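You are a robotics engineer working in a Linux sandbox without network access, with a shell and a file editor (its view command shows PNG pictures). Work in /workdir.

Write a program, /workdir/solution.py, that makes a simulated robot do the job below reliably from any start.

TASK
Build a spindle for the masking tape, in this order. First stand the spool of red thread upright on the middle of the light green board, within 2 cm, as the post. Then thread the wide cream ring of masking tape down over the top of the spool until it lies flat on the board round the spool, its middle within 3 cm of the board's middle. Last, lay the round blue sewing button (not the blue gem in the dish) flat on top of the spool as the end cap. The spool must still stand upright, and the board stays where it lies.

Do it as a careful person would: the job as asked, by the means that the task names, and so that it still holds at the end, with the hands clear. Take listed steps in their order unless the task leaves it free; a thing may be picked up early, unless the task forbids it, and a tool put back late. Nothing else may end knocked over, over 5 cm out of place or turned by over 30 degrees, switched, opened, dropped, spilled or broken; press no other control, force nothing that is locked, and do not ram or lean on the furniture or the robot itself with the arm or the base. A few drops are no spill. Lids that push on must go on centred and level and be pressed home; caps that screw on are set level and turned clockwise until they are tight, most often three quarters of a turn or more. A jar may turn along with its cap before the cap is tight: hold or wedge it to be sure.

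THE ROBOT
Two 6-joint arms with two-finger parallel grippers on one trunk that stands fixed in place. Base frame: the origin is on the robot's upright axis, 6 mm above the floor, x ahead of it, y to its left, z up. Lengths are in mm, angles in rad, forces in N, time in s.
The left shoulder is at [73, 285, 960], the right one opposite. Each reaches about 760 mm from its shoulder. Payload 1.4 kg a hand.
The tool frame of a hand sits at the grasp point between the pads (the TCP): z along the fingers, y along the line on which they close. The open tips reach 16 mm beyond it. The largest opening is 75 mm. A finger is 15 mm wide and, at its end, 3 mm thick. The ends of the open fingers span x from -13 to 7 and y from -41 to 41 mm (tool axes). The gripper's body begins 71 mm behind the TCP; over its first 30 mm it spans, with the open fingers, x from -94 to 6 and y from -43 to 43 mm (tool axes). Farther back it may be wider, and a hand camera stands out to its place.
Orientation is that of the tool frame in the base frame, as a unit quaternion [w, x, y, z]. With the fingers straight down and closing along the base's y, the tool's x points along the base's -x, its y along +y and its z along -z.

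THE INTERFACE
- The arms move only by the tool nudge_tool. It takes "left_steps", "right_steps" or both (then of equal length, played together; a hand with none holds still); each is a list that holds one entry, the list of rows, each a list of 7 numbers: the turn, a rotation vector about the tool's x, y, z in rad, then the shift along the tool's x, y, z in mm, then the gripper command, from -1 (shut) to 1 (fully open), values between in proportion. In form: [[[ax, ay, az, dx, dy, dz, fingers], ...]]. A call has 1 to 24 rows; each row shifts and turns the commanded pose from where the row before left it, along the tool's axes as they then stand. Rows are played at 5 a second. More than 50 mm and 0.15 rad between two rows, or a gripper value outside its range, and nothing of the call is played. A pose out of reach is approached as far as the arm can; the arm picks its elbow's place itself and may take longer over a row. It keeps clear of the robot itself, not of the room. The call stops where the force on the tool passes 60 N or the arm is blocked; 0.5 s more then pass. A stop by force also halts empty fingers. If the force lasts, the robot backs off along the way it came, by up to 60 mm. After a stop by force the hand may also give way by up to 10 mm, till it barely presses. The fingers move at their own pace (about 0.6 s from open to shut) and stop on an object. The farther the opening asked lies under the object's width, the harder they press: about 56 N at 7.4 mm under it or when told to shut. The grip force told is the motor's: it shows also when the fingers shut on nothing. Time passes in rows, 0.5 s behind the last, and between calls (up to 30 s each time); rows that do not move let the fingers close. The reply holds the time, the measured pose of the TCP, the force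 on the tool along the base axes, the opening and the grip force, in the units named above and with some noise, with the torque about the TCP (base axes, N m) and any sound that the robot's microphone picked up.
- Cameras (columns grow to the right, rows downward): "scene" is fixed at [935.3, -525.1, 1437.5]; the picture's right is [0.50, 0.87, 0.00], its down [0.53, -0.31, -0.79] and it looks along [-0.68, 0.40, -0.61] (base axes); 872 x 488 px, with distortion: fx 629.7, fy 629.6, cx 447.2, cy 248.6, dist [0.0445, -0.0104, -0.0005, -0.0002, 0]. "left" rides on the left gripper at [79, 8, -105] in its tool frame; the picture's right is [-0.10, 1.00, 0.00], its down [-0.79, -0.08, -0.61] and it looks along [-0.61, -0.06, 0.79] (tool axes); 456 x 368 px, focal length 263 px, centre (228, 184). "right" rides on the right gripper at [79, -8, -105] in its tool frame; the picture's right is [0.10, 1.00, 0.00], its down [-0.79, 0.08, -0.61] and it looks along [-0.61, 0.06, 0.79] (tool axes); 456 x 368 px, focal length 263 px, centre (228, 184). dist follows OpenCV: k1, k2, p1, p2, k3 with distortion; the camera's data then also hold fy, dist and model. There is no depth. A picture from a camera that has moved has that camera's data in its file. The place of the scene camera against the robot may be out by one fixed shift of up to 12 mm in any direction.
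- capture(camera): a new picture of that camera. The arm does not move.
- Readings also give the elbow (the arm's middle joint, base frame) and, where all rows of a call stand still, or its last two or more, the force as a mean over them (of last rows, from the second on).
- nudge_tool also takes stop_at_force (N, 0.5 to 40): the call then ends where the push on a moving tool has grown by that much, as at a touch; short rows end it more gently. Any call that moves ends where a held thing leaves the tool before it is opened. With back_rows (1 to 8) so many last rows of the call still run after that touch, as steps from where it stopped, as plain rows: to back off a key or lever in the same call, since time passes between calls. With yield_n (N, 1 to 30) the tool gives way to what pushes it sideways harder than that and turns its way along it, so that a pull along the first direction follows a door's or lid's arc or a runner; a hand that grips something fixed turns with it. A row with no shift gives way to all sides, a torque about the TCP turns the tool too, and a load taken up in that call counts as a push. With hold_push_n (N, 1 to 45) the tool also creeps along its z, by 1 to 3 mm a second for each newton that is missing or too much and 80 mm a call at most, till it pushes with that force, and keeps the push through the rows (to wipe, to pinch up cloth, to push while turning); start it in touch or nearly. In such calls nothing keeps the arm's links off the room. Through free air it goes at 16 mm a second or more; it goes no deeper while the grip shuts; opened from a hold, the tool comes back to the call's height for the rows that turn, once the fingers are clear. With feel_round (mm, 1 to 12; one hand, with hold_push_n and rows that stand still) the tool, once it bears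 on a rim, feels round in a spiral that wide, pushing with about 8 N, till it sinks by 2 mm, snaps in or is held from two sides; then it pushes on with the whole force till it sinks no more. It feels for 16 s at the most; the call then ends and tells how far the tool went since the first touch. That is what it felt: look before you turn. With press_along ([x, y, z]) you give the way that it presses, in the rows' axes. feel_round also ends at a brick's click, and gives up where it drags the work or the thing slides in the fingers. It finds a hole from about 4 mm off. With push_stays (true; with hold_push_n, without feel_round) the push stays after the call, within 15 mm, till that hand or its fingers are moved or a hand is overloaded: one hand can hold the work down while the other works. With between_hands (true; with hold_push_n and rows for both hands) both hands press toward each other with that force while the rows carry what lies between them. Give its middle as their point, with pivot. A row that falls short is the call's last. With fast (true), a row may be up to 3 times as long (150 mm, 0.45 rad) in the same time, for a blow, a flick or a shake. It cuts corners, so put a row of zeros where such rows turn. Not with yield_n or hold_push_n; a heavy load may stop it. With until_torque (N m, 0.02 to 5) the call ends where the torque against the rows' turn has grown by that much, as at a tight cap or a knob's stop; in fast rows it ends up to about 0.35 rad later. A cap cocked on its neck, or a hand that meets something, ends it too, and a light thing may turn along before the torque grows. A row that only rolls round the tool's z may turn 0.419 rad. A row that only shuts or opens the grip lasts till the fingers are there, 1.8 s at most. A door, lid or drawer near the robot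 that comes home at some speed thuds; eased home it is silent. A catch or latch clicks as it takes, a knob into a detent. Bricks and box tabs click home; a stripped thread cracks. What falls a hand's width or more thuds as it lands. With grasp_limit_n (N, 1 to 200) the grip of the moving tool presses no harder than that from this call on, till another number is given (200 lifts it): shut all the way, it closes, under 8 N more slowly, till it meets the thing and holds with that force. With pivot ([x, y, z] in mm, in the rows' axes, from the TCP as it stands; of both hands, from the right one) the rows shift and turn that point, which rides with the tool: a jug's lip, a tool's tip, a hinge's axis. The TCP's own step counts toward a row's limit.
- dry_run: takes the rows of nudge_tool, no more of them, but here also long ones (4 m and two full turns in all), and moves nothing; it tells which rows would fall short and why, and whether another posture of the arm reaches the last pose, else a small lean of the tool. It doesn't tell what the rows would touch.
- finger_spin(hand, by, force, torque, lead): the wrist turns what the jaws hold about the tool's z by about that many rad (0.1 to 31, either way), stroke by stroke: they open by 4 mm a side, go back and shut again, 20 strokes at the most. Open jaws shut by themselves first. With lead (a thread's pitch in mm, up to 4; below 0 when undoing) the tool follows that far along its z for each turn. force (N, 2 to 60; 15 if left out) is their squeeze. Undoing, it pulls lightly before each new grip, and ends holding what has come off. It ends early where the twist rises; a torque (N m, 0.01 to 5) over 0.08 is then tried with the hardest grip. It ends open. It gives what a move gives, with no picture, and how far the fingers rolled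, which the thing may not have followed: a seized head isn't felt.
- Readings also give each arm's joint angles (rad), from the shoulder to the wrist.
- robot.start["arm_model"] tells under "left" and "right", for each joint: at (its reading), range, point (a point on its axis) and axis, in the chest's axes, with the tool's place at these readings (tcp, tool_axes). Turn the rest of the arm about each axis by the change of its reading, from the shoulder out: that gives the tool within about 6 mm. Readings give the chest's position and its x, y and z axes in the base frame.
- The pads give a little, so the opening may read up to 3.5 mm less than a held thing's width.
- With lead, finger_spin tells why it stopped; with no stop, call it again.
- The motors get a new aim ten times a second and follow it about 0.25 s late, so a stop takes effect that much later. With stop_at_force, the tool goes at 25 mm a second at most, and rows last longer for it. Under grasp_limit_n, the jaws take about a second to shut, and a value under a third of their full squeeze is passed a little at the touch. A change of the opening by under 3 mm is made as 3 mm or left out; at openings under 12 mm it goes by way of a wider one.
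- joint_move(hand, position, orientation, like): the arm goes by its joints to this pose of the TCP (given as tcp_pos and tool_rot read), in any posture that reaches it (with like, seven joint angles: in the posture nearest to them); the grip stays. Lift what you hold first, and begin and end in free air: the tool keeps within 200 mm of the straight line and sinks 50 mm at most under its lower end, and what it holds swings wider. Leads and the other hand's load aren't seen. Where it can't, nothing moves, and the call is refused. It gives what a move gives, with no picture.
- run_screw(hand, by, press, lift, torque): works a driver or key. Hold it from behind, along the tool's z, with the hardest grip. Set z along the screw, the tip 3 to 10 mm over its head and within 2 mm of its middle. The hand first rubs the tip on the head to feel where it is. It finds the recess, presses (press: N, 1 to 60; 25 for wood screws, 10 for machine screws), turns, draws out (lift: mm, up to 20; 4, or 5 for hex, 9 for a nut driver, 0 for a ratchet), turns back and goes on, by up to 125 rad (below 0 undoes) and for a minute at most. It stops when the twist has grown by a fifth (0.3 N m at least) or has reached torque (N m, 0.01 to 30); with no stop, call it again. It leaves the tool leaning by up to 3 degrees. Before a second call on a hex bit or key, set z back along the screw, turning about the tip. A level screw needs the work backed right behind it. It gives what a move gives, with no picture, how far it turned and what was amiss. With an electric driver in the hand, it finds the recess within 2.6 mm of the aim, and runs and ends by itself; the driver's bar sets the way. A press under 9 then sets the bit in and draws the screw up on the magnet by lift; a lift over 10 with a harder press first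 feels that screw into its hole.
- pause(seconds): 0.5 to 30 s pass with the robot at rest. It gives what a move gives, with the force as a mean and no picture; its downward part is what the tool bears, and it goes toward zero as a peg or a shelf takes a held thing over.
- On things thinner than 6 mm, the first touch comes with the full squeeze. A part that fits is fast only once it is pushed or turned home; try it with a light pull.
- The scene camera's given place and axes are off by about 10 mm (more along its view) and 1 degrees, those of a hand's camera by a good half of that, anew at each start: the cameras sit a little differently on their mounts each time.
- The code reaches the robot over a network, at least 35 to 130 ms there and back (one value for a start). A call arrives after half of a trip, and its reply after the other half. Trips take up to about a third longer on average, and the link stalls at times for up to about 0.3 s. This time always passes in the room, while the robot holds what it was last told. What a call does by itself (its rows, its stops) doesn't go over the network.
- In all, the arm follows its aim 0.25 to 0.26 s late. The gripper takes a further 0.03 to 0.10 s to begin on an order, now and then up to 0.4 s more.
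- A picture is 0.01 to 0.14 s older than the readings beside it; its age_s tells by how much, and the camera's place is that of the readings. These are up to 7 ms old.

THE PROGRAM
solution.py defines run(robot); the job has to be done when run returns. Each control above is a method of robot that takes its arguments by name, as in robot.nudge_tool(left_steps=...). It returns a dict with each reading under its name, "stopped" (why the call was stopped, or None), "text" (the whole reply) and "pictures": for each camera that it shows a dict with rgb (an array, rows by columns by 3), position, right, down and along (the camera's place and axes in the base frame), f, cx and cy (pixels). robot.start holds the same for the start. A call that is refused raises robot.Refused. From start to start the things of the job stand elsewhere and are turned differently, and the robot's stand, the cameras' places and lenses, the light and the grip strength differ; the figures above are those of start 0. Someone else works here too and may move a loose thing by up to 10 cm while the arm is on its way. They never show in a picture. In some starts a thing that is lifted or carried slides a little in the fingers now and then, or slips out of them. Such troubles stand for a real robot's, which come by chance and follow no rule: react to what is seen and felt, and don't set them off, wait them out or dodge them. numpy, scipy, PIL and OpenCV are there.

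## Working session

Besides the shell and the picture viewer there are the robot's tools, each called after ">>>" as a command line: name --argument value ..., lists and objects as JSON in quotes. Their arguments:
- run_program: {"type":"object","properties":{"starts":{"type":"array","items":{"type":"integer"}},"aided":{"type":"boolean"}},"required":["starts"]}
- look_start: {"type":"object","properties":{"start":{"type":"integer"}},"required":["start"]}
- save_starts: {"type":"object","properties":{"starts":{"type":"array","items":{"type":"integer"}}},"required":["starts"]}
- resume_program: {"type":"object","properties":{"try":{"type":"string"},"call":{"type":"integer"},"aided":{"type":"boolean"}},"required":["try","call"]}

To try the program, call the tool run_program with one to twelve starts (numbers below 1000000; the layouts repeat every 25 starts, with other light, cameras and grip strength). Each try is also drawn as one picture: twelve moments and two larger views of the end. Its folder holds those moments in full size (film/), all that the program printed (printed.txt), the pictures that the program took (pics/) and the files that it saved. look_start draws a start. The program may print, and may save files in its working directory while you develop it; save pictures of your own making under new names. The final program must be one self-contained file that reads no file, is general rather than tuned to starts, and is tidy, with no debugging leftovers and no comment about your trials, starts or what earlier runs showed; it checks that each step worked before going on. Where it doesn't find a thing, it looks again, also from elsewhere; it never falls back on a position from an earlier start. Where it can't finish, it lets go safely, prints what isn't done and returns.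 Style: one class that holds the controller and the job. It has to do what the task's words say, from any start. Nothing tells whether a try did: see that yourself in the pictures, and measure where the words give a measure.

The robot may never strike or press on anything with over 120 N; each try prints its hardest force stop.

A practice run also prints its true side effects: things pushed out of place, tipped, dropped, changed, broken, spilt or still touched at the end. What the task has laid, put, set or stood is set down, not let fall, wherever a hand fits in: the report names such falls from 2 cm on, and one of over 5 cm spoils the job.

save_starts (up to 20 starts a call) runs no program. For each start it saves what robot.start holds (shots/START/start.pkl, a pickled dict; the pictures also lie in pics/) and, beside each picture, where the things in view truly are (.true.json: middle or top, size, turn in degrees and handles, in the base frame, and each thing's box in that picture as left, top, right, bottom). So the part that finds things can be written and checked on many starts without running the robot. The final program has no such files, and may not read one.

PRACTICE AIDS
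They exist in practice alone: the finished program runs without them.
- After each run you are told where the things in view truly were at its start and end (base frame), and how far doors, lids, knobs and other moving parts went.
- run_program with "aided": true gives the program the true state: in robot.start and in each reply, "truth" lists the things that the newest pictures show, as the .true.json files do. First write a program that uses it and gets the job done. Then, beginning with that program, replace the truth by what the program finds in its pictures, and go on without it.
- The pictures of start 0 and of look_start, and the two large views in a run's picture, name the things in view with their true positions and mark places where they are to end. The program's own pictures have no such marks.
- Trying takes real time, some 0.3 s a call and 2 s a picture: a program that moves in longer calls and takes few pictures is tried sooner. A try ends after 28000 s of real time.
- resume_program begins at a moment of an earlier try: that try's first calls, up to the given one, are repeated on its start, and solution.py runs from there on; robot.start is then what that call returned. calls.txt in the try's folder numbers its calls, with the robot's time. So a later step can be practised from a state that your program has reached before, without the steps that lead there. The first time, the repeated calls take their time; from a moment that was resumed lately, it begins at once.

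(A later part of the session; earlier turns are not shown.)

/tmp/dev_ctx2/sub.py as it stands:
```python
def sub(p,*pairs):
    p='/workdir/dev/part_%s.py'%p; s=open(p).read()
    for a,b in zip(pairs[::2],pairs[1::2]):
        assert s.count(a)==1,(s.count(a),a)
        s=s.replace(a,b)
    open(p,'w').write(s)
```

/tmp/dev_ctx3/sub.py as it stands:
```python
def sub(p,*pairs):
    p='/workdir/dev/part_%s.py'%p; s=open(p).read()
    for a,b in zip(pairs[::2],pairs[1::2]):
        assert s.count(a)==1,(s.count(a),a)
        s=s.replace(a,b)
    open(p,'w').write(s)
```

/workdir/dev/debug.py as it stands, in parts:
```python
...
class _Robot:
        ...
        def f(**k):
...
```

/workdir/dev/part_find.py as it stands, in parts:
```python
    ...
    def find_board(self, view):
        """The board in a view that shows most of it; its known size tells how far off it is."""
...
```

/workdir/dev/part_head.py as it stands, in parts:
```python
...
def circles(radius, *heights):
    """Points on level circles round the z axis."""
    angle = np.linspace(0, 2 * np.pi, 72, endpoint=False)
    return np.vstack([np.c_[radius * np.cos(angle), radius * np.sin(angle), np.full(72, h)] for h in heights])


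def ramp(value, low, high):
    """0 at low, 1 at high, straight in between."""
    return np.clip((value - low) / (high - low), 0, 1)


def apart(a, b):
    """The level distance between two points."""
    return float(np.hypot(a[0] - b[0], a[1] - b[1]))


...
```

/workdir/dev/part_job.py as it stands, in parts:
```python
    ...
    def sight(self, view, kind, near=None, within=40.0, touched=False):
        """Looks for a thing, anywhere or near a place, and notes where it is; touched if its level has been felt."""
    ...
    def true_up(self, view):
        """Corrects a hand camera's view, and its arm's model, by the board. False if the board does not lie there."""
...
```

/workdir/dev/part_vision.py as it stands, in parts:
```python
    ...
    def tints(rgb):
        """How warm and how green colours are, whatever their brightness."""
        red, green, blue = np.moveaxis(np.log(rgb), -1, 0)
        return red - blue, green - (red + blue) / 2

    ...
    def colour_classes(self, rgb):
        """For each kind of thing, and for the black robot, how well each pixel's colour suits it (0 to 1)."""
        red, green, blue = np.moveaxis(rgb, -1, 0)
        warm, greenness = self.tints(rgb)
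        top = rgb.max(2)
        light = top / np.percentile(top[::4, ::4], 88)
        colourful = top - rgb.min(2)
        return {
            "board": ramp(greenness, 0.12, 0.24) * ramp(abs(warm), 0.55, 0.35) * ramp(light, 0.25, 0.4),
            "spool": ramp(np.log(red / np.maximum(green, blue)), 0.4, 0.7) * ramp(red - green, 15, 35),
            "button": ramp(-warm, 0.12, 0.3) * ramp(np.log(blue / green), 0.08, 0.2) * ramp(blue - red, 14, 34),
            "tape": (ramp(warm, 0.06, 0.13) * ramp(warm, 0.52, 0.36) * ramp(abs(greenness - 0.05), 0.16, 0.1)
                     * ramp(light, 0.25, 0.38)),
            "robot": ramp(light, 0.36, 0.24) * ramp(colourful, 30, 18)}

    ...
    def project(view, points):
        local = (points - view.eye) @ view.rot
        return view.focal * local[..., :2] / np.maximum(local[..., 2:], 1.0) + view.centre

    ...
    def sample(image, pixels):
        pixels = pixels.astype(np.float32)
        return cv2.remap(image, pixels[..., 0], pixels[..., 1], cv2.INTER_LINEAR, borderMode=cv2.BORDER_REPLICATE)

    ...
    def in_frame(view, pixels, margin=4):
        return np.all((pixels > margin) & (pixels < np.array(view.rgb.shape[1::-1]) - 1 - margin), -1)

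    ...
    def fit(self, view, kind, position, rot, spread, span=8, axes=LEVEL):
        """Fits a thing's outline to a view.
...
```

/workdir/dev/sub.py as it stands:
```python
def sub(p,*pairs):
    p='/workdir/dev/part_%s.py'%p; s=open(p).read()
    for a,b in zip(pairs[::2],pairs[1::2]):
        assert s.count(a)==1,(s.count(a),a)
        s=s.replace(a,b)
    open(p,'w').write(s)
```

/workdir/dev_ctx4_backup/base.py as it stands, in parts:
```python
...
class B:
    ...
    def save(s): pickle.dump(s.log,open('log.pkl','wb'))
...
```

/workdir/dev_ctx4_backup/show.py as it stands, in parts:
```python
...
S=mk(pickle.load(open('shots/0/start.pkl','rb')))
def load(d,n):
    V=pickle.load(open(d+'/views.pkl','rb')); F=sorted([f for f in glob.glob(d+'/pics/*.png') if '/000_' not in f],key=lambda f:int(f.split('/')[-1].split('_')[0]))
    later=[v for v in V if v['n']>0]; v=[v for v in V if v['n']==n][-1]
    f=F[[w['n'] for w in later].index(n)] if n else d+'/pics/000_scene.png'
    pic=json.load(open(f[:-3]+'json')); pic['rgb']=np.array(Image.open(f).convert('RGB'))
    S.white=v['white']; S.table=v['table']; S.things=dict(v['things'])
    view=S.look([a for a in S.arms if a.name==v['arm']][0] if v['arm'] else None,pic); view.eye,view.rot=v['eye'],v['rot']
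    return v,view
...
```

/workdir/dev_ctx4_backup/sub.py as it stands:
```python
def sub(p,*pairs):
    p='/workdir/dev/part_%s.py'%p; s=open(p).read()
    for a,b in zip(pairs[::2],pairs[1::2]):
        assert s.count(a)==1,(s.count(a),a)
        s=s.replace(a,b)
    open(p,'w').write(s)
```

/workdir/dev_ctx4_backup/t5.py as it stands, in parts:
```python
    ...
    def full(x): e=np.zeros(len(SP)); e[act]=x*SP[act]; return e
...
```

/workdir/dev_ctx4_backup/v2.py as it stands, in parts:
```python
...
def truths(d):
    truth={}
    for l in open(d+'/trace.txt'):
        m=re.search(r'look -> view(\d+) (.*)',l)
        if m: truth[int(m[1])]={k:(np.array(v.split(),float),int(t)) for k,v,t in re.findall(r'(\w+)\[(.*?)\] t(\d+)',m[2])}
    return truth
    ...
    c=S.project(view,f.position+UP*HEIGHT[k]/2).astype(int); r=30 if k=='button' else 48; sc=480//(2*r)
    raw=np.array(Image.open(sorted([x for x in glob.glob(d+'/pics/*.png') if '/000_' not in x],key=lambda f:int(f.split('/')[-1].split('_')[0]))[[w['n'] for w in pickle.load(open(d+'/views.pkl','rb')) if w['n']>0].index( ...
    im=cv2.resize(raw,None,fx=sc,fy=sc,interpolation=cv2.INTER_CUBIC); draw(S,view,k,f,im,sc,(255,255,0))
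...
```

>>> run_program --starts '[75,76,77,78,79,80,82,83,85,111,87,88]' --aided true

```text
start 75: the program ran to its end; ended at 633 s after 459 calls; force stops 0; side effects: none; picture: runs/018_start75/film.png
truly, at the start (base frame, mm): thread spool middle [489.0, -284.0, 795.0], turned -103.0 degrees; small green backdrop board middle [415.0, -32.0, 776.0], turned 91.0 degrees; masking tape middle [388.0, -383.0, 786.0], turned -162.0 degrees; button middle [399.0, 258.0, 776.0], turned -50.0 degrees; spoon middle [635.0, -27.0, 783.0], turned -86.0 degrees
truly, at the end (base frame, mm): thread spool middle [415.0, -32.0, 799.0], turned -46.0 degrees; small green backdrop board middle [416.0, -33.0, 776.0], turned 91.0 degrees; masking tape middle [412.0, -28.0, 790.0], turned -94.0 degrees; button middle [416.0, -34.0, 823.0], turned -84.0 degrees; orange tape liner middle [688.0, -434.0, 784.0], its own corners [[636.0, -408.0, 784.0], [636.0, -460.0, 784.0], [741.0, -459.0, 784.0], [740.0, -407.0, 784.0]], 100% lying open; water bead pouch middle [708.0, -320.0, 780.0]
truly, parts that move: kitchen scale tare button slides from 0 (shut) to 2 (open) mm: -0 at the start, -0 to -0 on the way, -0 at the end
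Trying again: the tape slipped out of the fingers
dropping button (0, 26, 16)
Trying again: hack drop
Trying again: the spool is not where it was
Trying again: the button is not where it was
Trying again: something holds the left hand back
The spindle is built.
calls 459 real 684

start 76: the program ran to its end; ended at 905 s after 619 calls; force stops 0; side effects: button tipped; picture: runs/018_start76/film.png
truly, at the start (base frame, mm): thread spool middle [601.0, -379.0, 798.0], turned -166.0 degrees; small green backdrop board middle [491.0, -23.0, 779.0], turned -93.0 degrees; masking tape middle [435.0, -271.0, 789.0], turned -38.0 degrees; button middle [531.0, 270.0, 778.0], turned -13.0 degrees
truly, at the end (base frame, mm): thread spool middle [497.0, -21.0, 802.0], turned -155.0 degrees; small green backdrop board middle [492.0, -25.0, 779.0], turned -93.0 degrees; masking tape middle [494.0, -18.0, 793.0], turned -8.0 degrees; button middle [498.0, -22.0, 825.0], turned -12.0 degrees
truly, parts that move: kitchen scale tare button slides from 0 (shut) to 2 (open) mm: -0 at the start, -0 to -0 on the way, -0 at the end; rubber roll turns from 0 (shut) to 360 (open) degrees: 0 at the start, 0 to 0 on the way, 0 at the end
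dropping button (-26, 0, 16)
Trying again: hack drop
Trying again: the spool is not where it was
Trying again: the button is not where it was
Trying again: the spool is not where it was
Trying again: the button is not where it was
Trying again: something holds the left hand back
The spindle is built.
calls 619 real 915

start 77: the program ran to its end; ended at 816 s after 549 calls; force stops 0; side effects: none; picture: runs/018_start77/film.png
truly, at the start (base frame, mm): thread spool middle [617.0, -294.0, 798.0], turned -37.0 degrees; small green backdrop board middle [474.0, -9.0, 779.0], turned 82.0 degrees; masking tape middle [445.0, -300.0, 789.0], turned 155.0 degrees; button middle [445.0, 248.0, 778.0], turned 151.0 degrees; spoon middle [618.0, -87.0, 785.0], turned -87.0 degrees
truly, at the end (base frame, mm): thread spool middle [478.0, -5.0, 802.0], turned -4.0 degrees; small green backdrop board middle [474.0, -9.0, 779.0], turned 82.0 degrees; masking tape middle [464.0, -102.0, 793.0], turned -176.0 degrees; button middle [471.0, -55.0, 807.0], turned 120.0 degrees; spoon middle [618.0, -87.0, 785.0], turned -87.0 degrees
truly, parts that move: rubber roll turns from 0 (shut) to 360 (open) degrees: 0 at the start, 0 to 0 on the way, 0 at the end; kitchen scale tare button slides from 0 (shut) to 2 (open) mm: -0 at the start, -0 to -0 on the way, -0 at the end
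dropping button (0, 50, 14)
Trying again: hack drop
Trying again: the button is not where it was
Trying again: the button is not where it was
Trying again: the button is not where it was
Trying again: the button is not where it was
Trying again: the button is not where it was
Trying again: the button is not where it was
Trying again: the button is not where it was
Trying again: the button is not where it was
Trying again: the button is not where it was
Trying again: the button is not where it was
Trying again: the button is not where it was
Trying again: the button is not where it was
Not placed: tape, button (too many attempts failed).
calls 549 real 861

start 78: the program ran to its end; ended at 644 s after 465 calls; force stops 0; side effects: none; picture: runs/018_start78/film.png
truly, at the start (base frame, mm): thread spool middle [669.0, -220.0, 804.0], turned 30.0 degrees; small green backdrop board middle [582.0, 36.0, 784.0], turned -121.0 degrees; masking tape middle [551.0, -293.0, 795.0], turned 41.0 degrees; button middle [517.0, 297.0, 784.0], turned 70.0 degrees
truly, at the end (base frame, mm): thread spool middle [588.0, 37.0, 808.0], turned 57.0 degrees; small green backdrop board middle [582.0, 36.0, 784.0], turned -121.0 degrees; masking tape middle [556.0, -293.0, 795.0], turned 40.0 degrees; button middle [599.0, 60.0, 788.0], turned 54.0 degrees
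truly, parts that move: rubber roll turns from 0 (shut) to 360 (open) degrees: 0 at the start, 0 to 0 on the way, 0 at the end; kitchen scale tare button slides from 0 (shut) to 2 (open) mm: -0 at the start, -0 to -0 on the way, -0 at the end
dropping button (5, 25, 16)
Trying again: hack drop
Trying again: the tape is not where it was
Trying again: the tape is not where it was
Trying again: the tape is not where it was
Trying again: the tape is not where it was
Trying again: the tape is not where it was
Trying again: the tape is not where it was
Trying again: the tape is not where it was
Trying again: the fingers missed the button
Trying again: the button needs another grip
Trying again: the button is not where it was
Trying again: the button is not where it was
Trying again: the button is not where it was
Trying again: the button is not where it was
Trying again: the button is not where it was
Trying again: the button is not where it was
Trying again: the button is not where it was
Trying again: the button is not where it was
Trying again: the button is not where it was
Trying again: the button is not where it was
Trying again: the button is not where it was
Trying again: the button is not where it was
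Trying again: the button is not where it was
Trying again: the button is not where it was
Trying again: the button is not where it was
Trying again: the button is not where it was
Trying again: the button is not where it was
Trying again: the button is not where it was
Trying again: the button is not where it was
Trying again: the button is not where it was
Trying again: the button is not where it was
Trying again: the button is not where it was
Trying again: the button is not where it was
Trying again: the button is not where it was
Trying again: the button is not where it was
Trying again: the button is not where it was
Trying again: the button is not where it was
Trying again: the button is not where it was
Trying again: the button is not where it was
Not placed: tape, button (too many attempts failed).
calls 465 real 641

start 79: the program ran to its end; ended at 286 s after 235 calls; force stops 0; side effects: none; picture: runs/018_start79/film.png
truly, at the start (base frame, mm): thread spool middle [705.0, -81.0, 792.0], turned 138.0 degrees; small green backdrop board middle [450.0, 51.0, 773.0], turned 125.0 degrees; masking tape middle [529.0, -316.0, 783.0], turned 89.0 degrees; button middle [384.0, 384.0, 773.0], turned 158.0 degrees; spoon middle [658.0, 70.0, 780.0], turned -76.0 degrees
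truly, at the end (base frame, mm): thread spool middle [452.0, 49.0, 796.0], turned 163.0 degrees; small green backdrop board middle [452.0, 49.0, 773.0], turned 125.0 degrees; masking tape middle [452.0, 41.0, 787.0], turned 138.0 degrees; button middle [452.0, 48.0, 820.0], turned 148.0 degrees; soaking bowl middle [705.0, 246.0, 800.0], turned -84.0 degrees
truly, parts that move: rubber roll turns from 0 (shut) to 360 (open) degrees: 0 at the start, 0 to 0 on the way, 0 at the end; phone power key slides from 0 (shut) to 0 (open) mm: -0 at the start, -0 to -0 on the way, -0 at the end; kitchen scale tare button slides from 0 (shut) to 2 (open) mm: -0 at the start, -0 to -0 on the way, -0 at the end
dropping button (0, 78, 12)
Trying again: hack drop
Trying again: something holds the left hand back
Trying again: nothing was there to touch
The spindle is built.
calls 235 real 333

start 80: the program ran to its end; ended at 776 s after 583 calls; force stops 0; side effects: none; picture: runs/018_start80/film.png
truly, at the start (base frame, mm): thread spool middle [606.0, -303.0, 801.0], turned 48.0 degrees; small green backdrop board middle [442.0, -9.0, 782.0], turned 105.0 degrees; masking tape middle [441.0, -426.0, 792.0], turned 150.0 degrees; button middle [337.0, 279.0, 782.0], turned -80.0 degrees; spoon middle [662.0, -19.0, 789.0], turned -80.0 degrees
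truly, at the end (base frame, mm): thread spool middle [447.0, -5.0, 805.0], turned 84.0 degrees; small green backdrop board middle [442.0, -9.0, 782.0], turned 105.0 degrees; masking tape middle [441.0, -426.0, 792.0], turned 150.0 degrees; button middle [337.0, 279.0, 782.0], turned -80.0 degrees
truly, parts that move: rubber roll turns from 0 (shut) to 360 (open) degrees: 0 at the start, 0 to 0 on the way, 0 at the end
Trying again: the tape is not where it was
Trying again: the tape is not where it was
Trying again: the tape is not where it was
Trying again: the tape is not where it was
Trying again: the tape is not where it was
Trying again: the tape is not where it was
Trying again: the tape is not where it was
Trying again: the tape is not where it was
Trying again: the tape is not where it was
Trying again: the tape is not where it was
Trying again: the tape is not where it was
Trying again: the tape is not where it was
Trying again: the tape is not where it was
Trying again: the tape is not where it was
Trying again: the tape is not where it was
Trying again: the tape is not where it was
Trying again: the tape is not where it was
Trying again: the tape is not where it was
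Trying again: the tape is not where it was
Trying again: the tape is not where it was
Trying again: the tape is not where it was
Trying again: the tape is not where it was
Not placed: tape, button (too many attempts failed).
calls 583 real 730

start 82: the program ran to its end; ended at 183 s after 136 calls; force stops 0; side effects: none; picture: runs/018_start82/film.png
truly, at the start (base frame, mm): thread spool middle [632.0, -377.0, 806.0], turned -156.0 degrees; small green backdrop board middle [557.0, -24.0, 787.0], turned -96.0 degrees; masking tape middle [503.0, -264.0, 797.0], turned -1.0 degrees; button middle [573.0, 251.0, 787.0], turned -108.0 degrees
truly, at the end (base frame, mm): thread spool middle [561.0, -24.0, 810.0], turned -120.0 degrees; small green backdrop board middle [557.0, -24.0, 787.0], turned -96.0 degrees; masking tape middle [554.0, -22.0, 801.0], turned 24.0 degrees; button middle [564.0, -27.0, 834.0], turned -137.0 degrees
truly, parts that move: rubber roll turns from 0 (shut) to 360 (open) degrees: 0 at the start, 0 to 0 on the way, 0 at the end; kitchen scale tare button slides from 0 (shut) to 2 (open) mm: -0 at the start, -0 to -0 on the way, -0 at the end
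dropping tape (0, -30, 68)
Trying again: hack drop
The spindle is built.
calls 136 real 186

start 83: the program ran to its end; ended at 301 s after 239 calls; force stops 0; side effects: none; picture: runs/018_start83/film.png
truly, at the start (base frame, mm): thread spool middle [618.0, -230.0, 795.0], turned -49.0 degrees; small green backdrop board middle [514.0, -8.0, 776.0], turned 94.0 degrees; masking tape middle [542.0, -402.0, 786.0], turned 58.0 degrees; button middle [403.0, 117.0, 776.0], turned -114.0 degrees
truly, at the end (base frame, mm): thread spool middle [521.0, -3.0, 799.0], turned -19.0 degrees; small green backdrop board middle [514.0, -8.0, 776.0], turned 94.0 degrees; masking tape middle [521.0, 0.0, 790.0], turned 45.0 degrees; button middle [523.0, -3.0, 823.0], turned -95.0 degrees
truly, parts that move: rubber roll turns from 0 (shut) to 360 (open) degrees: 0 at the start, 0 to 0 on the way, 0 at the end
dropping tape (0, -45, 68)
Trying again: hack drop
Trying again: the fingers missed the button
The spindle is built.
calls 239 real 306

start 85: the program ran to its end; ended at 285 s after 237 calls; force stops 0; side effects: none; picture: runs/018_start85/film.png
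truly, at the start (base frame, mm): thread spool middle [520.0, -152.0, 793.0], turned -61.0 degrees; small green backdrop board middle [460.0, 37.0, 773.0], turned -92.0 degrees; masking tape middle [481.0, -266.0, 784.0], turned 103.0 degrees; button middle [466.0, 239.0, 773.0], turned 18.0 degrees; spoon middle [625.0, 31.0, 780.0], turned -84.0 degrees
truly, at the end (base frame, mm): thread spool middle [460.0, 38.0, 797.0], turned -43.0 degrees; small green backdrop board middle [460.0, 37.0, 773.0], turned -92.0 degrees; masking tape middle [456.0, 43.0, 788.0], turned 160.0 degrees; button middle [459.0, 37.0, 820.0], turned -7.0 degrees; soaking bowl middle [696.0, 198.0, 801.0], turned -92.0 degrees
truly, parts that move: kitchen scale tare button slides from 0 (shut) to 2 (open) mm: -0 at the start, -0 to -0 on the way, -0 at the end
dropping tape (0, -60, 68)
Trying again: hack drop
Trying again: the fingers do not come to rest beside the button
The spindle is built.
calls 237 real 299

start 111: the program ran to its end; ended at 151 s after 113 calls; force stops 0; side effects: masking tape was dropped, not set down; picture: runs/018_start111/film.png
truly, at the start (base frame, mm): thread spool middle [583.0, -101.0, 799.0], turned -8.0 degrees; small green backdrop board middle [468.0, 46.0, 780.0], turned -89.0 degrees; masking tape middle [537.0, -315.0, 790.0], turned 2.0 degrees; button middle [409.0, 305.0, 780.0], turned -12.0 degrees; spoon middle [633.0, 49.0, 787.0], turned -81.0 degrees; soaking bowl middle [695.0, 220.0, 807.0], turned -89.0 degrees
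truly, at the end (base frame, mm): thread spool middle [472.0, 48.0, 803.0], turned 10.0 degrees; small green backdrop board middle [468.0, 46.0, 780.0], turned -89.0 degrees; masking tape middle [473.0, 30.0, 794.0], turned 45.0 degrees; button middle [472.0, 48.0, 827.0], turned -45.0 degrees; soaking bowl middle [695.0, 220.0, 807.0], turned -89.0 degrees
truly, parts that move: kitchen scale tare button slides from 0 (shut) to 2 (open) mm: -0 at the start, -0 to -0 on the way, -0 at the end
dropping tape (0, -20, 68)
Trying again: hack drop
The spindle is built.
calls 113 real 161

start 87: the program ran to its end; ended at 125 s after 89 calls; force stops 0; side effects: thread red tipped; picture: runs/018_start87/film.png
truly, at the start (base frame, mm): thread spool middle [640.0, -211.0, 811.0], turned 103.0 degrees; small green backdrop board middle [460.0, -8.0, 792.0], turned -102.0 degrees; masking tape middle [519.0, -430.0, 802.0], turned -89.0 degrees; button middle [490.0, 278.0, 792.0], turned 118.0 degrees; spoon middle [695.0, -26.0, 799.0], turned -82.0 degrees
truly, at the end (base frame, mm): thread spool middle [428.0, -111.0, 808.0], turned 124.0 degrees; small green backdrop board middle [460.0, -8.0, 792.0], turned -102.0 degrees; masking tape middle [519.0, -430.0, 802.0], turned -89.0 degrees; button middle [490.0, 278.0, 792.0], turned 118.0 degrees
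truly, parts that move: rubber roll turns from 0 (shut) to 360 (open) degrees: 0 at the start, 0 to 0 on the way, 0 at the end; kitchen scale tare button slides from 0 (shut) to 2 (open) mm: -0 at the start, -0 to -0 on the way, -0 at the end; top craft drawer unit drawer slides from 0 (shut) to 365 (open) mm: 0 at the start, 0 to 0 on the way, 0 at the end
dropping spool (0, -80, 34)
Trying again: hack drop
Not placed: spool, tape, button (the spool is nowhere to be seen).
calls 89 real 135

start 88: the program ran to its end; ended at 116 s after 82 calls; force stops 0; side effects: thread red tipped; picture: runs/018_start88/film.png
truly, at the start (base frame, mm): thread spool middle [571.0, -194.0, 800.0], turned -131.0 degrees; small green backdrop board middle [431.0, 89.0, 780.0], turned 105.0 degrees; masking tape middle [425.0, -274.0, 791.0], turned -123.0 degrees; button middle [353.0, 316.0, 780.0], turned 46.0 degrees; spoon middle [616.0, 52.0, 787.0], turned -80.0 degrees; soaking bowl middle [675.0, 224.0, 808.0], turned -88.0 degrees; water bead pouch middle [719.0, -226.0, 784.0]; orange tape liner middle [712.0, -341.0, 789.0], its own corners [[657.0, -322.0, 789.0], [663.0, -373.0, 789.0], [766.0, -361.0, 789.0], [761.0, -310.0, 789.0]], 100% lying open; clear phone case middle [725.0, -340.0, 784.0], turned -83.0 degrees; phone middle [725.0, -340.0, 784.0], turned -83.0 degrees
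truly, at the end (base frame, mm): thread spool middle [441.0, -90.0, 793.0], turned -166.0 degrees; small green backdrop board middle [431.0, 89.0, 780.0], turned 105.0 degrees; masking tape middle [425.0, -274.0, 791.0], turned -123.0 degrees; button middle [353.0, 316.0, 780.0], turned 46.0 degrees; soaking bowl middle [675.0, 224.0, 808.0], turned -88.0 degrees
truly, parts that move: kitchen scale tare button slides from 0 (shut) to 2 (open) mm: -0 at the start, -0 to -0 on the way, -0 at the end; rubber roll turns from 0 (shut) to 360 (open) degrees: 0 at the start, 0 to 0 on the way, 0 at the end; top craft drawer unit drawer slides from 0 (shut) to 365 (open) mm: 0 at the start, 0 to 0 on the way, 0 at the end; dial turns from 0 (shut) to 355 (open) degrees: 0 at the start, 0 to 0 on the way, 0 at the end
dropping spool (0, -150, 34)
Trying again: hack drop
Not placed: spool, tape, button (the spool is nowhere to be seen).
calls 82 real 117
```

```bash
cd /workdir && awk '/pick\(right, tape/{f=1} f' runs/018_start75/trace.txt | sed 's/spool\[[^]]*\] t0//; s/button\[.*//' | cut -c1-260 | grep -v "settle" | head -50; echo; awk '/pick\(right, tape/{f=1} f' runs/018_start80/trace.txt | sed 's/spool\[[^]]*\] t0//; s/button\[.*//' | cut -c1-200 | grep -v "settle" | head -50
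```

```text
  #38 t51 pick(right, tape, 0.07, -1.00)
    #40 travel(right, [402.7 -336.7 900.0], R(p4.0), clearance=10, pace=30) -> None calls 1 err [-0.3 1.4 3.8]
    #41 look -> view41  tape[403.5 -383.4 757.4] t0 
    #41 sight(view41, tape, [408.8 -384.5 758.5], 140, False) -> <[406.4 -388.1 758.1] tilt 0.0 s0.97/0.90> 
    #42 travel(right, [405.7 -340.9 829.8], R(p4.0), clearance=10, pace=12) -> None calls 1 err [1.264 0.104 1.821]
    #43 look -> view43  tape[403.5 -383.4 757.4] t0 
    #43 sight(view43, tape, [406.4 -388.1 758.1], 140, False) -> <[406.4 -387.3 757.2] tilt 0.0 s0.96/0.83> 
    #44 move(right, [407.1 -340.3 815.0], R(p4.0), tolerance=4) -> None calls 1 err [1.163 -0.654 0.470]
    #45 move(right, [409.2 -340.5 779.0], R(p4.0), tolerance=2.00) -> None calls 1 err [0.295 -0.361 1.083]
    #46 look -> view46  tape[403.5 -383.4 757.4] t0 
    #46 sight(view46, tape, [406.4 -387.3 757.2], 140, False) -> <[407.1 -386.7 757.1] tilt 0.0 s0.92/0.61> 
    #47 grip(right, 35.00) -> 19.10 
    #48 move(right, [408.3 -340.5 816.7], R(p4.1)) -> None calls 1 err [-4.0 0.9 -3.1]
      #49 look -> view49  tape[401.5 -383.4 792.4] t0 
      #49 fit tape -> <[404.3 -386.0 791.9] tilt 1.1 s0.97/0.74> 
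    #49 check_held(right) -> view49 tool [-4.4 -46.1 21.7] world <[404.3 -386.0 791.9] tilt 1.1> w 19.1
  #49 t67 thread_tape(right)
      !! 50 stopped in row 8 (right hand): the held thing left the tool; the commanded pose is now the measured one ["right joints allow a turn about the tool's z of: [2.094, -2.094]", 'stopped in row 8 (right hand): the held thing left the tool; the commanded
      XX #50 travel InterruptedError('the tape slipped out of the fingers')
#50 t70 take_stock()
  #50 t70 free_hands()
    #52 move(right, [441.9 -255.7 867.9], R(p4.0), pace=15) -> None calls 1 err [-1.070 0.716 -0.974]
  #52 t73 survey()
    #53 look -> view53  tape[429.5 -331.4 757.4] t0 
    #53 fit board -> <[430.7 -32.2 758.3] tilt 0.7 s0.96/0.93> 
    #53 sight(view53, tape) -> <[433.8 -332.0 758.3] tilt 0.0 s0.91/0.70> 
#53 t73 transfer(tape)
  #53 plan(tape, [433.8 -332.0 758.3], [435.3 -28.1 761.7]) -> (right, 0.07, -1.00) 
  #53 t73 pick(right, tape, 0.07, -1.00)
    #55 travel(right, [420.8 -285.7 899.8], R(p4.0), clearance=10, pace=30) -> None calls 1 err [2.426 -1.032 0.894]
    #56 look -> view56  tape[429.5 -331.4 757.4] t0 
    #56 sight(view56, tape, [433.8 -332.0 758.3], 140, False) -> <[432.6 -335.6 758.6] tilt 0.0 s0.97/0.92> 
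    #57 travel(right, [424.9 -289.0 830.3], R(p4.0), clearance=10, pace=12) -> None calls 1 err [1.244 -0.429 -0.314]
    #58 look -> view58  tape[429.5 -331.4 757.4] t0 
    #58 sight(view58, tape, [432.6 -335.6 758.6], 140, False) -> <[432.0 -334.5 756.8] tilt 0.0 s0.96/0.86> 
    #59 move(right, [425.8 -287.8 814.6], R(p4.0), tolerance=4) -> None calls 1 err [0.605 -0.820 0.324]
    #60 move(right, [427.9 -287.8 778.6], R(p4.0), tolerance=2.00) -> None calls 1 err [0.462 -0.049 0.439]
    #61 look -> view61  tape[429.5 -331.4 757.4] t0 
    #61 sight(view61, tape, [432.0 -334.5 756.8], 140, False) -> <[432.7 -332.4 757.2] tilt 0.0 s0.94/0.72> 
    #62 grip(right, 35.00) -> 18.70 
    #63 move(right, [427.7 -287.7 815.5], R(p3.9)) -> None calls 1 err [-1.3 0.3 -3.4]
      #64 look -> view64  tape[429.5 -331.4 791.4] t1 
      #64 fit tape -> <[432.5 -333.1 791.6] tilt 1.1 s0.97/0.75> 
    #64 check_held(right) -> view64 tool [-3.8 -45.8 20.6] world <[432.5 -333.1 791.6] tilt 1.1> w 18.7
  #64 t87 thread_tape(right)
    #65 travel(right, [464.8 -90.4 816.0], R(p4.0), clearance=16, pace=18) -> None calls 1 err [-4.1 0.2 -4.6]
      #66 look -> view66  tape[486.5 -129.4 791.4] t1 
      #66 fit tape -> <[485.9 -128.5 790.7] tilt 0.8 s0.98/0.75> 
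    #66 check_held(right) -> view66 tool [-3.7 -45.8 20.5] world <[485.9 -128.5 790.7] tilt 0.8> w 18.7
      #66 fit board -> <[429.8 -32.7 756.2] tilt 0.2 s0.77/0.25> 

  #42 t56 pick(right, tape, 0.17, -1.00)
    #44 travel(right, [428.6 -341.7 922.6], R(p10.0), clearance=10, pace=30) -> None calls 1 err [-1.486 -2.422 -1.002]
    #45 look -> view45  tape[441.5 -399.3 782.0] t0 
    #45 sight(view45, tape, [446.5 -390.8 782.9], 140, False) -> <[441.5 -399.9 784.2] tilt 0.0 s0.91/0.89> 
    #46 travel(right, [436.9 -352.1 854.9], R(p10.0), clearance=10, pace=12) -> None calls 1 err [-2.111 1.016 -1.788]
    #47 look -> view47  tape[441.5 -399.3 782.0] t0 
    #47 sight(view47, tape, [441.5 -399.9 784.2], 140, False) -> <[441.1 -399.7 782.9] tilt 0.0 s0.83/0.77> 
    #48 move(right, [440.0 -352.3 840.0], R(p10.0), tolerance=4) -> None calls 1 err [-0.828 -0.395 -0.083]
    #49 move(right, [445.1 -353.0 804.5], R(p10.0), tolerance=2.00) -> None calls 1 err [0.199 -0.094 -0.935]
    #50 look -> view50  tape[441.5 -399.3 782.0] t0 
      #50 fit tape -> <[437.6 -397.5 785.2] tilt 0.0 s0.38/0.32> 
      #50 fit tape -> <[437.5 -397.5 785.4] tilt 0.0 s0.39/0.33> 
    #50 sight(view50, tape, [441.1 -399.7 782.9], 140, False) -> None 
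    XX #50 pick InterruptedError('the tape is not where it was')
#50 t68 take_stock()
  #50 t68 free_hands()
    #52 move(right, [437.9 -352.1 892.5], R(p9.7), pace=15) -> None calls 1 err [0.614 -0.467 1.039]
  #52 t71 survey()
    #53 look -> view53  tape[441.5 -399.3 782.0] t0 
    #53 fit board -> <[442.4 17.2 781.6] tilt 1.4 s0.97/0.93> 
    #53 sight(view53, tape) -> None 
#53 t71 transfer(tape)
  #53 t71 search(tape)
    #54 look -> view54  tape[441.5 -399.3 782.0] t0 
    #54 sight(view54, tape) -> None 
    #55 travel(right, [290.6 -274.4 978.2], R(p2.9), pace=40) -> None calls 1 err [0.939 -1.457 0.438]
    #56 look -> view56  tape[441.5 -399.3 782.0] t0 
    #56 sight(view56, tape) -> None 
    #57 travel(right, [199.8 -462.4 978.2], R(p2.9), pace=40) -> None calls 1 err [0.035 0.884 -0.936]
    #58 travel(left, [209.3 488.1 974.1], R(p2.9), pace=40) -> None calls 1 err [-3.4 -1.7 -0.3]
    #59 look -> view59  tape[441.5 -399.3 782.0] t0 
    #59 sight(view59, tape) -> None 
    #59 t80 calibrate(right)
    #60 travel(left, [300.1 300.1 974.1], R(p2.9), pace=40) -> None calls 1 err [1.772 -1.591 -2.374]
    #61 travel(right, [396.6 -9.1 953.7], R(p6.0), pace=40) -> None calls 1 err [-2.611 -0.129 -0.087]
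    #62 look -> view62  tape[441.5 -399.3 782.0] t0 
    #62 sight(view62, tape) -> None 
    #63 travel(right, [422.2 -92.1 953.7], R(p6.0), pace=40) -> None calls 1 err [3.1 -0.9 -2.4]
    #64 look -> view64  tape[441.5 -399.3 782.0] t0 
    #64 sight(view64, tape) -> None 
    #65 travel(right, [476.5 -270.4 949.7], R(p6.0), pace=40) -> None calls 1 err [-2.090 -2.481 -1.366]
    #66 look -> view66  tape[441.5 -399.3 782.0] t0 
    #66 sight(view66, tape) -> <[442.1 -399.5 787.0] tilt 0.0 s0.90/0.42> 
#66 t91 transfer(tape)
  #66 plan(tape, [442.1 -399.5 787.0], [447.9 22.2 786.4]) -> (right, 0.17, -1.00) 
  #66 t91 pick(right, tape, 0.17, -1.00)
    #68 travel(right, [425.4 -350.0 926.7], R(p10.0), clearance=10, pace=30) -> None calls 1 err [2.417 1.129 -0.254]
    #69 look -> view69  tape[441.5 -399.3 782.0] t0 
    #69 sight(view69, tape, [442.1 -399.5 787.0], 140, False) -> <[441.6 -399.9 784.3] tilt 0.0 s0.91/0.89> 
    #70 travel(right, [437.0 -352.0 855.0], R(p10.0), clearance=10, pace=12) -> None calls 1 err [0.081 -1.153 -1.256]
```

```bash
cd /workdir && grep "sight(view.*tape, \[.*None" runs/018_start78/trace.txt | head -3;  grep "sight(view.*button, \[.*140.*None" runs/018_start78/trace.txt | head -3; grep "!!" runs/018_start75/trace.txt | head -3; cat > dev/y6.py <<'EOF'
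# full views + classes
__n=__name__; __name__="x"; exec(open("/workdir/dev/v2.py").read()); __name__=__n
tiles=[]
for a in sys.argv[1:]:
    d,n,k=a.split(':'); n=int(n); v,view=load('runs/'+d,n); print(a,view.grey,v['white'])
    im=view.rgb.clip(0,255).astype(np.uint8)
    lk=(np.dstack([view.like['robot'],view.like['board'],view.like[k]])*255).astype(np.uint8)
    tiles.append(np.vstack([cv2.resize(x,(456,368)) for x in (im,lk)]))
Image.fromarray(np.hstack(tiles)).save('/tmp/m.png')
EOF
n=$(grep "sight(view.*tape, \[.*140.*None" runs/018_start78/trace.txt | head -1 | sed 's/.*view\([0-9]*\),.*/\1/'); python dev/y6.py 018_start80:47:tape 018_start80:50:tape 018_start78:$n:tape
```

```text
    #134 sight(view134, tape, [583.5 54.1 788.0], 140, False) -> None 
    #147 sight(view147, tape, [584.4 54.0 789.5], 140, False) -> None 
    #160 sight(view160, tape, [583.3 55.4 788.6], 140, False) -> None 
    #296 sight(view296, button, [597.7 66.0 789.7], 140, False) -> None 
    #302 sight(view302, button, [597.6 64.6 788.4], 140, False) -> None 
    #308 sight(view308, button, [597.5 64.7 788.4], 140, False) -> None 
      !! 50 stopped in row 8 (right hand): the held thing left the tool; the commanded pose is now the measured one ["right joints allow a turn about the tool's z of: [2.094, -2.094]", 'stopped in row 8 (right hand): the held thing left the tool; the commanded pose is now the measured one']
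018_start80:47:tape [176.31 171.24 167.35] {'scene': array([184.55, 191.  , 193.47], dtype=float32), 'right': array([196.59, 191.87, 187.77], dtype=float32)}
018_start80:50:tape [179.83 175.03 171.31] {'scene': array([184.55, 191.  , 193.47], dtype=float32), 'right': array([196.59, 191.87, 187.77], dtype=float32)}
018_start78:134:tape [162.95 160.5  164.22] {'scene': array([149.73, 154.98, 158.53], dtype=float32), 'right': array([166.77, 164.4 , 167.61], dtype=float32), 'left': array([177.27, 176.73, 176.96], dtype=float32)}
```

View /tmp/m.png

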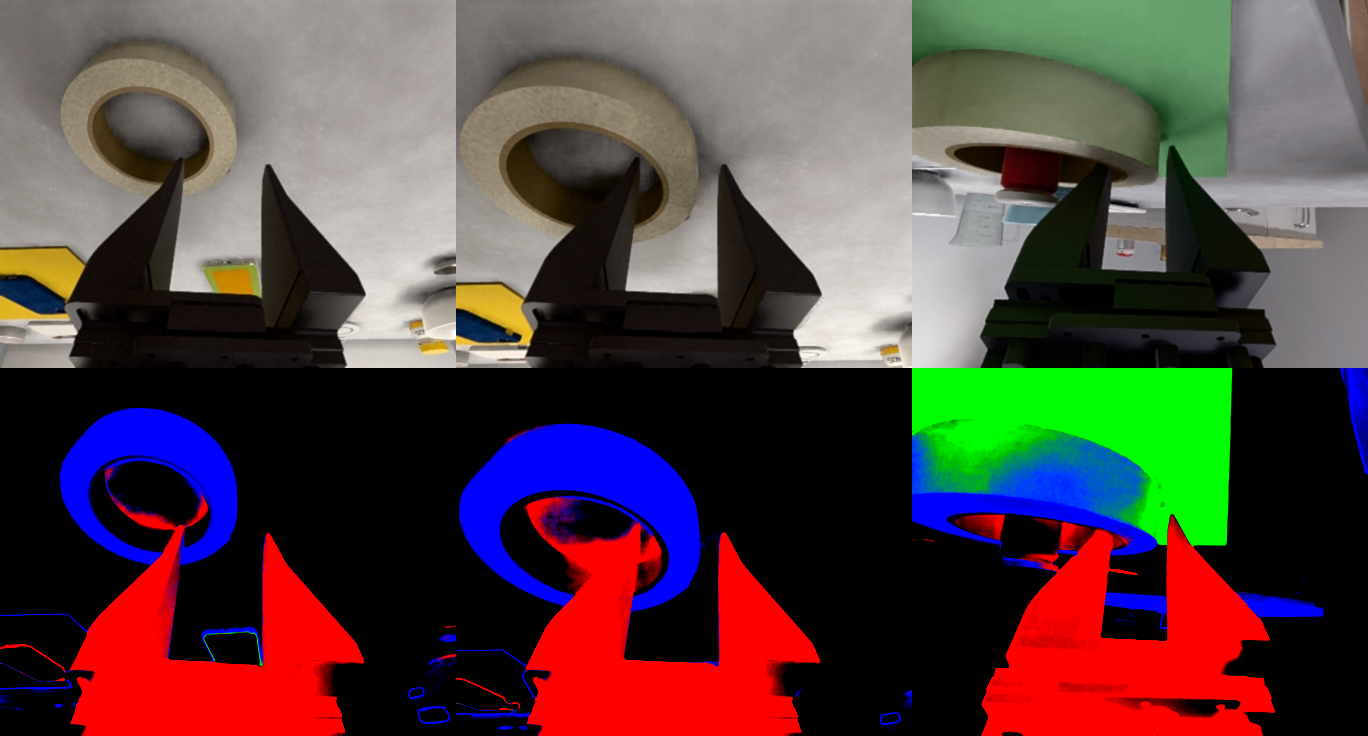

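```bash
cd /workdir && cat > dev/y7.py <<'EOF'
__n=__name__; __name__="x"; exec(open("/workdir/dev/v2.py").read()); __name__=__n
import matplotlib; matplotlib.use('Agg'); import matplotlib.pyplot as plt
D={k:[] for k in ('top','side on board','side on table','core','board','table','inner')}; prof=[]
for d in sorted(glob.glob('runs/01[678]_*')):
    V=pickle.load(open(d+'/views.pkl','rb'))
    for v in V:
        if v['n']>170: break
        fs=[f for k,f in v.get('fits',[]) if k=='tape' and f and f.score>.7]
        if not fs or not v['arm']: continue
        vv,view=load(d,v['n']); f=fs[0]; f=S.fit(view,'tape',f.position,f.rot,np.array([10,10,5,0,0,0]),16)
        if not f or f.score<.7: continue
        w=v['white'][v['arm']]; rgb=(view.rgb+4)*(w.mean()/w); T=np.dstack(S.tints(rgb)).astype(np.float32)
        def samp(p):
            px=S.project(view,f.position+p@f.rot.T)[None]; ok=S.in_frame(view,px[0])&(S.sample(view.like['robot'],px)[0]<.1); return S.sample(T,px)[0][ok]
        e=(view.eye-f.position)*[1,1,0]; e/=np.linalg.norm(e); c=circles(1,0); near=c@e>.6
        onb=apart(f.position,v['things']['board'].position)<30
        D['top'].append(samp(circles(48,25)[near])); D['core'].append(samp(circles(39,25)[abs(c@e)<.3]))
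        D['side on board' if onb else 'side on table'].append(samp(circles(55.6,5)[near]))
        D['inner'].append(samp(circles(38,18)[c@e<-.3]))
        if not v['held']: D['board' if onb else 'table'].append(samp(circles(60,0)[near]))
        if np.linalg.norm(view.eye-f.position)<190 and not onb: prof.append([np.median(samp(circles(r,25)[abs(c@e-.3)<.3])[:,0]) for r in np.arange(35,45,.25)])
fig,ax=plt.subplots(1,2,figsize=(15,8),width_ratios=[2,1])
for k,x in D.items(): x=np.array([np.median(a,0) for a in x if len(a)]); ax[0].plot(*x.T,'.',ms=4,label=k)
ax[0].legend(); ax[0].grid(); ax[0].set_xlabel('warm'); ax[1].plot(np.arange(35,45,.25),np.array(prof).T[:,::3],lw=.5); ax[1].grid(); plt.tight_layout(); plt.savefig('/tmp/m.png',dpi=90)
EOF
python dev/y7.py 2>&1 | tail -3
```

```text
    import matplotlib; matplotlib.use('Agg'); import matplotlib.pyplot as plt
    ^^^^^^^^^^^^^^^^^
ModuleNotFoundError: No module named 'matplotlib'
```

View /tmp/m.png

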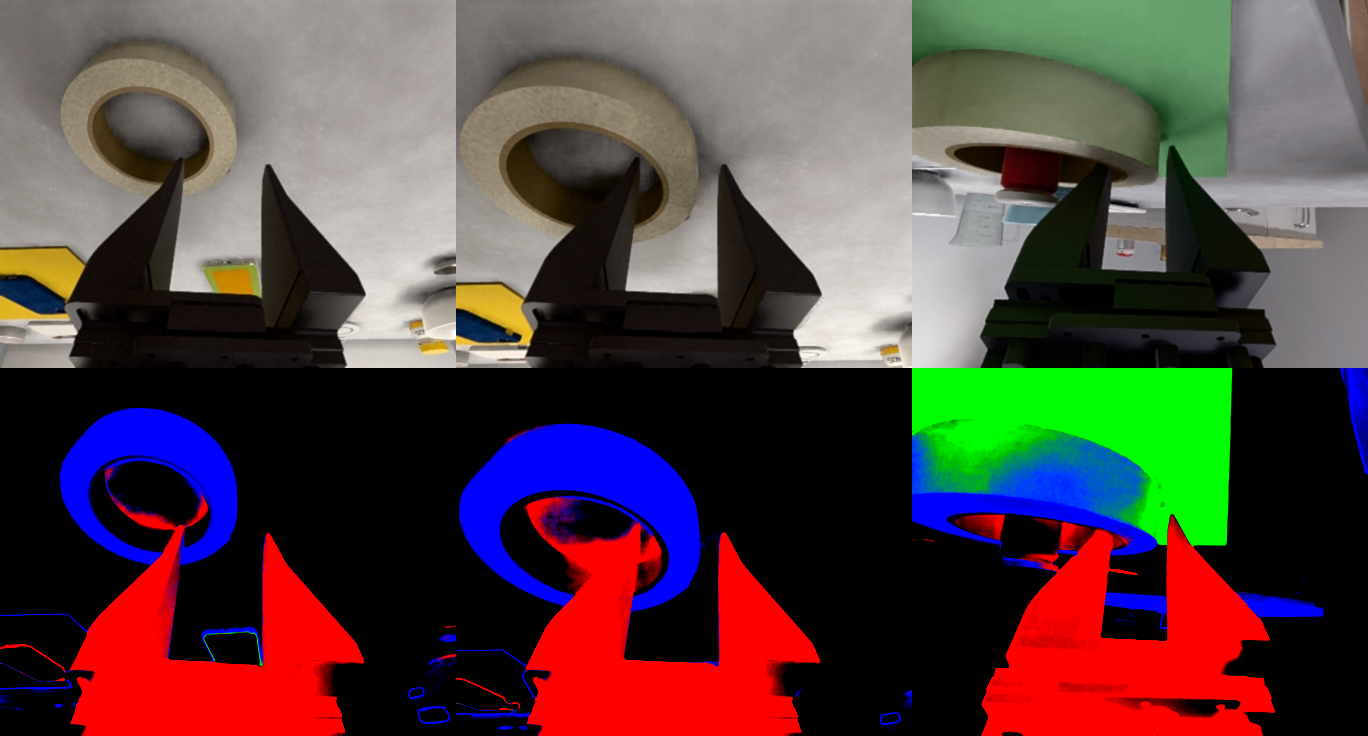

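```bash
cd /workdir && sed -i '/matplotlib/d; /^fig,ax/,$d' dev/y7.py && cat >> dev/y7.py <<'EOF'
im=np.full((700,1500,3),255,np.uint8); P=lambda w,g:(int(200+w*800),int(600-g*1000))
for t in np.arange(-.2,1.01,.1):
    cv2.line(im,P(t,-.1),P(t,.6),(220,220,220)); cv2.line(im,P(-.2,t),P(1,t),(220,220,220)); cv2.putText(im,'%.1f'%t,P(t,-.09),0,.4,(0,0,0)); cv2.putText(im,'%.1f'%t,P(-.24,t),0,.4,(0,0,0))
for i,((k,x),c) in enumerate(zip(D.items(),[(255,0,0),(255,0,255),(255,150,0),(0,0,255),(0,160,0),(90,90,90),(0,190,190)])):
    cv2.putText(im,k,(750,20+20*i),0,.6,c)
    for a in x:
        if len(a): cv2.circle(im,P(*np.median(a,0)),2,c,-1)
for p in prof[::3]:
    if np.isfinite(p).all(): cv2.polylines(im,[np.c_[1050+np.arange(40)*11,650-np.array(p)*800].astype(np.int32)],False,(0,0,200))
for r in range(35,45): cv2.line(im,(1050+(r-35)*44,0),(1050+(r-35)*44,680),(200,200,200)); cv2.putText(im,str(r),(1045+(r-35)*44,695),0,.4,(0,0,0))
Image.fromarray(im).save('/tmp/m.png')
EOF
python dev/y7.py 2>&1 | tail -3
```

```text
  return _methods._mean(a, axis=axis, dtype=dtype,
numpy/_core/_methods.py:144: RuntimeWarning: invalid value encountered in divide
  ret = ret.dtype.type(ret / rcount)
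```

View /tmp/m.png

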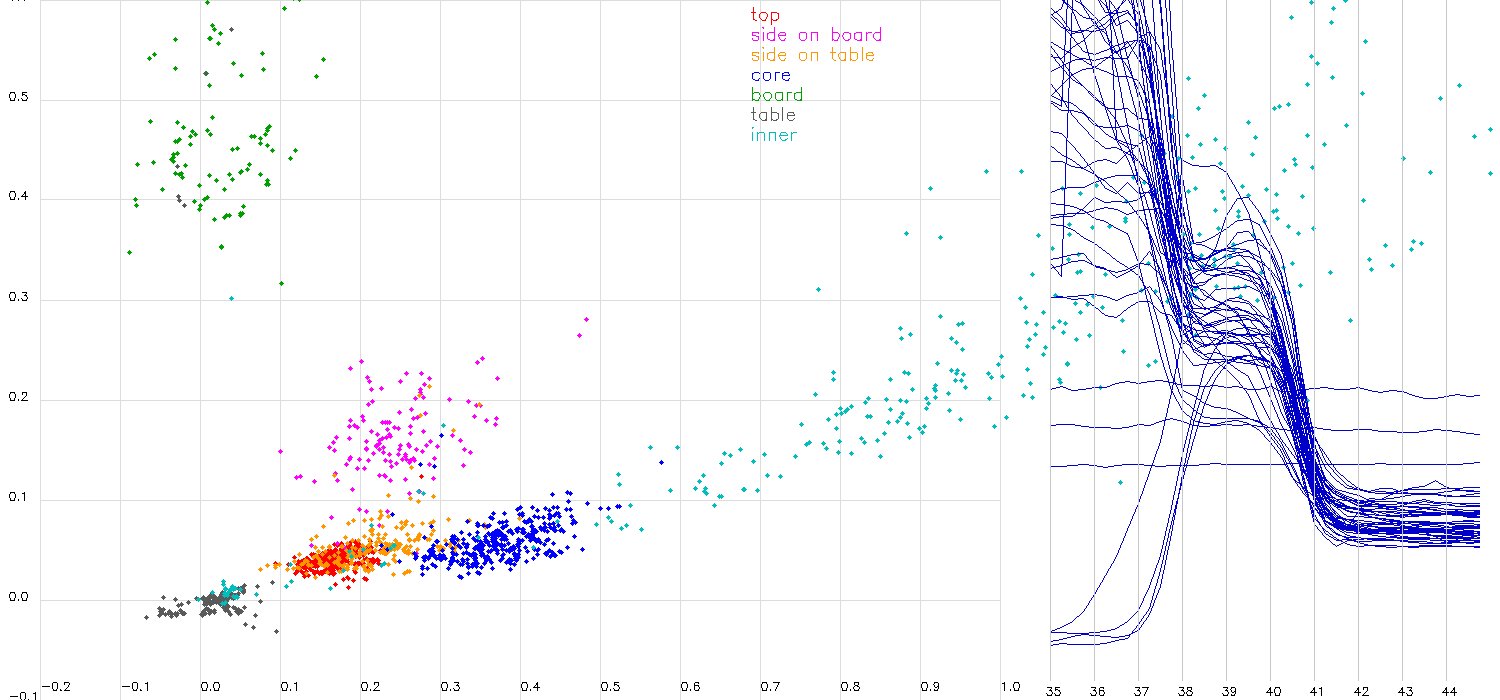

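```bash
cd /workdir && cat > dev/bench.py <<'EOF'
# re-run all logged sightings:  bench.py glob kind
__n=__name__; __name__="x"; exec(open("/workdir/dev/v2.py").read()); __name__=__n
R=[]
for d in sorted(glob.glob('runs/%s_*'%sys.argv[1])):
    T=truths(d); done=set(); txt=open(d+'/trace.txt').read()
    for m in re.finditer(r'sight\(view(\d+), (\w+)(?:, \[(.*?)\])?(.*?)\) -> (.*)',txt):
        n,k=int(m[1]),m[2]
        if (n,k) in done or n>200 or k not in sys.argv[2:] or k not in T[n] or T[n][k][1]>5: continue
        done.add((n,k)); v,view=load(d,n)
        if 'board' not in S.things:
            b=S.find_board(view); S.table=b.position[2]; S.things['board']=b
        if 'true_up(view%d)'%n in txt: S.true_up(view)
        near=np.array(m[3].split(),float) if m[3] else None
        if near is None and view.arm or near is not None and apart(near,T[n][k][0])>40 and '140' not in m[4]: continue
        f=S.sight(view,k,near,140,'True' in m[4])
        R.append((f.score if f else 0,f.share if f else 0,'%s:%d:%s'%(d[5:],n,k),'hand' if view.arm else 'scene'))
for c in ('hand','scene'):
    r=sorted(x for x in R if x[3]==c); print(c,len(r),'mean %.3f'%np.mean([x[0] for x in r])); print('  '.join('%s %.2f/%.2f'%(x[2],x[0],x[1]) for x in r[:16]))
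EOF
python dev/bench.py '01[678]' tape; cat > /tmp/e.py <<'EOF'
exec(open('/workdir/dev/sub.py').read())
sub('vision','''(ramp(warm, 0.06, 0.13) * ramp(warm, 0.52, 0.36) * ramp(abs(greenness - 0.05), 0.16, 0.1)
                     * ramp(light, 0.25, 0.38))''','''(ramp(warm, 0.06, 0.13) * ramp(warm, 0.66, 0.52) * ramp(light, 0.22, 0.35)
                     * ramp(greenness, -0.11, -0.05) * ramp(greenness - 0.4 * warm, 0.24, 0.16))''')
EOF
python /tmp/e.py; python dev/bench.py '01[678]' tape
```

```text
hand 289 mean 0.852
018_start78:134:tape 0.00/0.00  018_start78:147:tape 0.00/0.00  018_start78:160:tape 0.00/0.00  018_start78:173:tape 0.00/0.00  018_start78:186:tape 0.00/0.00  018_start80:126:tape 0.00/0.00  018_start80:153:tape 0.00/0.00  018_start80:177:tape 0.00/0.00  018_start80:50:tape 0.00/0.00  018_start80:74:tape 0.00/0.00  018_start80:98:tape 0.00/0.00  017_start56:91:tape 0.63/0.49  018_start78:170:tape 0.67/0.63  018_start78:157:tape 0.68/0.63  018_start78:196:tape 0.68/0.63  018_start78:144:tape 0.68/0.64
scene 67 mean 0.892
016_start31:1:tape 0.76/0.75  017_start54:25:tape 0.78/0.77  016_start57:1:tape 0.79/0.67  017_start54:66:tape 0.79/0.77  017_start54:1:tape 0.80/0.79  017_start54:55:tape 0.80/0.80  017_start54:98:tape 0.80/0.80  016_start39:1:tape 0.80/0.76  016_start33:1:tape 0.81/0.81  016_start58:1:tape 0.84/0.81  016_start33:50:tape 0.85/0.82  018_start80:80:tape 0.86/0.81  018_start111:1:tape 0.86/0.86  017_start11:1:tape 0.86/0.86  018_start80:159:tape 0.86/0.81  018_start80:56:tape 0.86/0.81
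hand 289 mean 0.915
017_start55:41:tape 0.64/0.62  018_start83:82:tape 0.74/0.60  016_start62:53:tape 0.74/0.64  017_start63:42:tape 0.75/0.58  017_start55:49:tape 0.75/0.75  018_start77:164:tape 0.75/0.74  018_start78:147:tape 0.76/0.42  018_start83:78:tape 0.76/0.74  018_start83:60:tape 0.76/0.64  018_start78:186:tape 0.77/0.52  018_start78:134:tape 0.78/0.53  016_start62:43:tape 0.78/0.70  018_start83:141:tape 0.79/0.63  018_start78:160:tape 0.79/0.50  018_start77:166:tape 0.79/0.73  017_start55:77:tape 0.80/0.76
scene 67 mean 0.857
018_start82:1:tape 0.68/0.68  018_start111:1:tape 0.70/0.70  016_start39:1:tape 0.74/0.70  016_start31:1:tape 0.75/0.74  017_start81:1:tape 0.77/0.76  018_start77:1:tape 0.77/0.77  016_start57:1:tape 0.77/0.66  017_start54:1:tape 0.78/0.77  018_start75:53:tape 0.78/0.60  017_start54:25:tape 0.79/0.77  017_start54:66:tape 0.79/0.77  017_start54:55:tape 0.79/0.79  018_start83:1:tape 0.79/0.79  017_start54:98:tape 0.79/0.79  016_start33:1:tape 0.80/0.80  016_start33:50:tape 0.83/0.80
```

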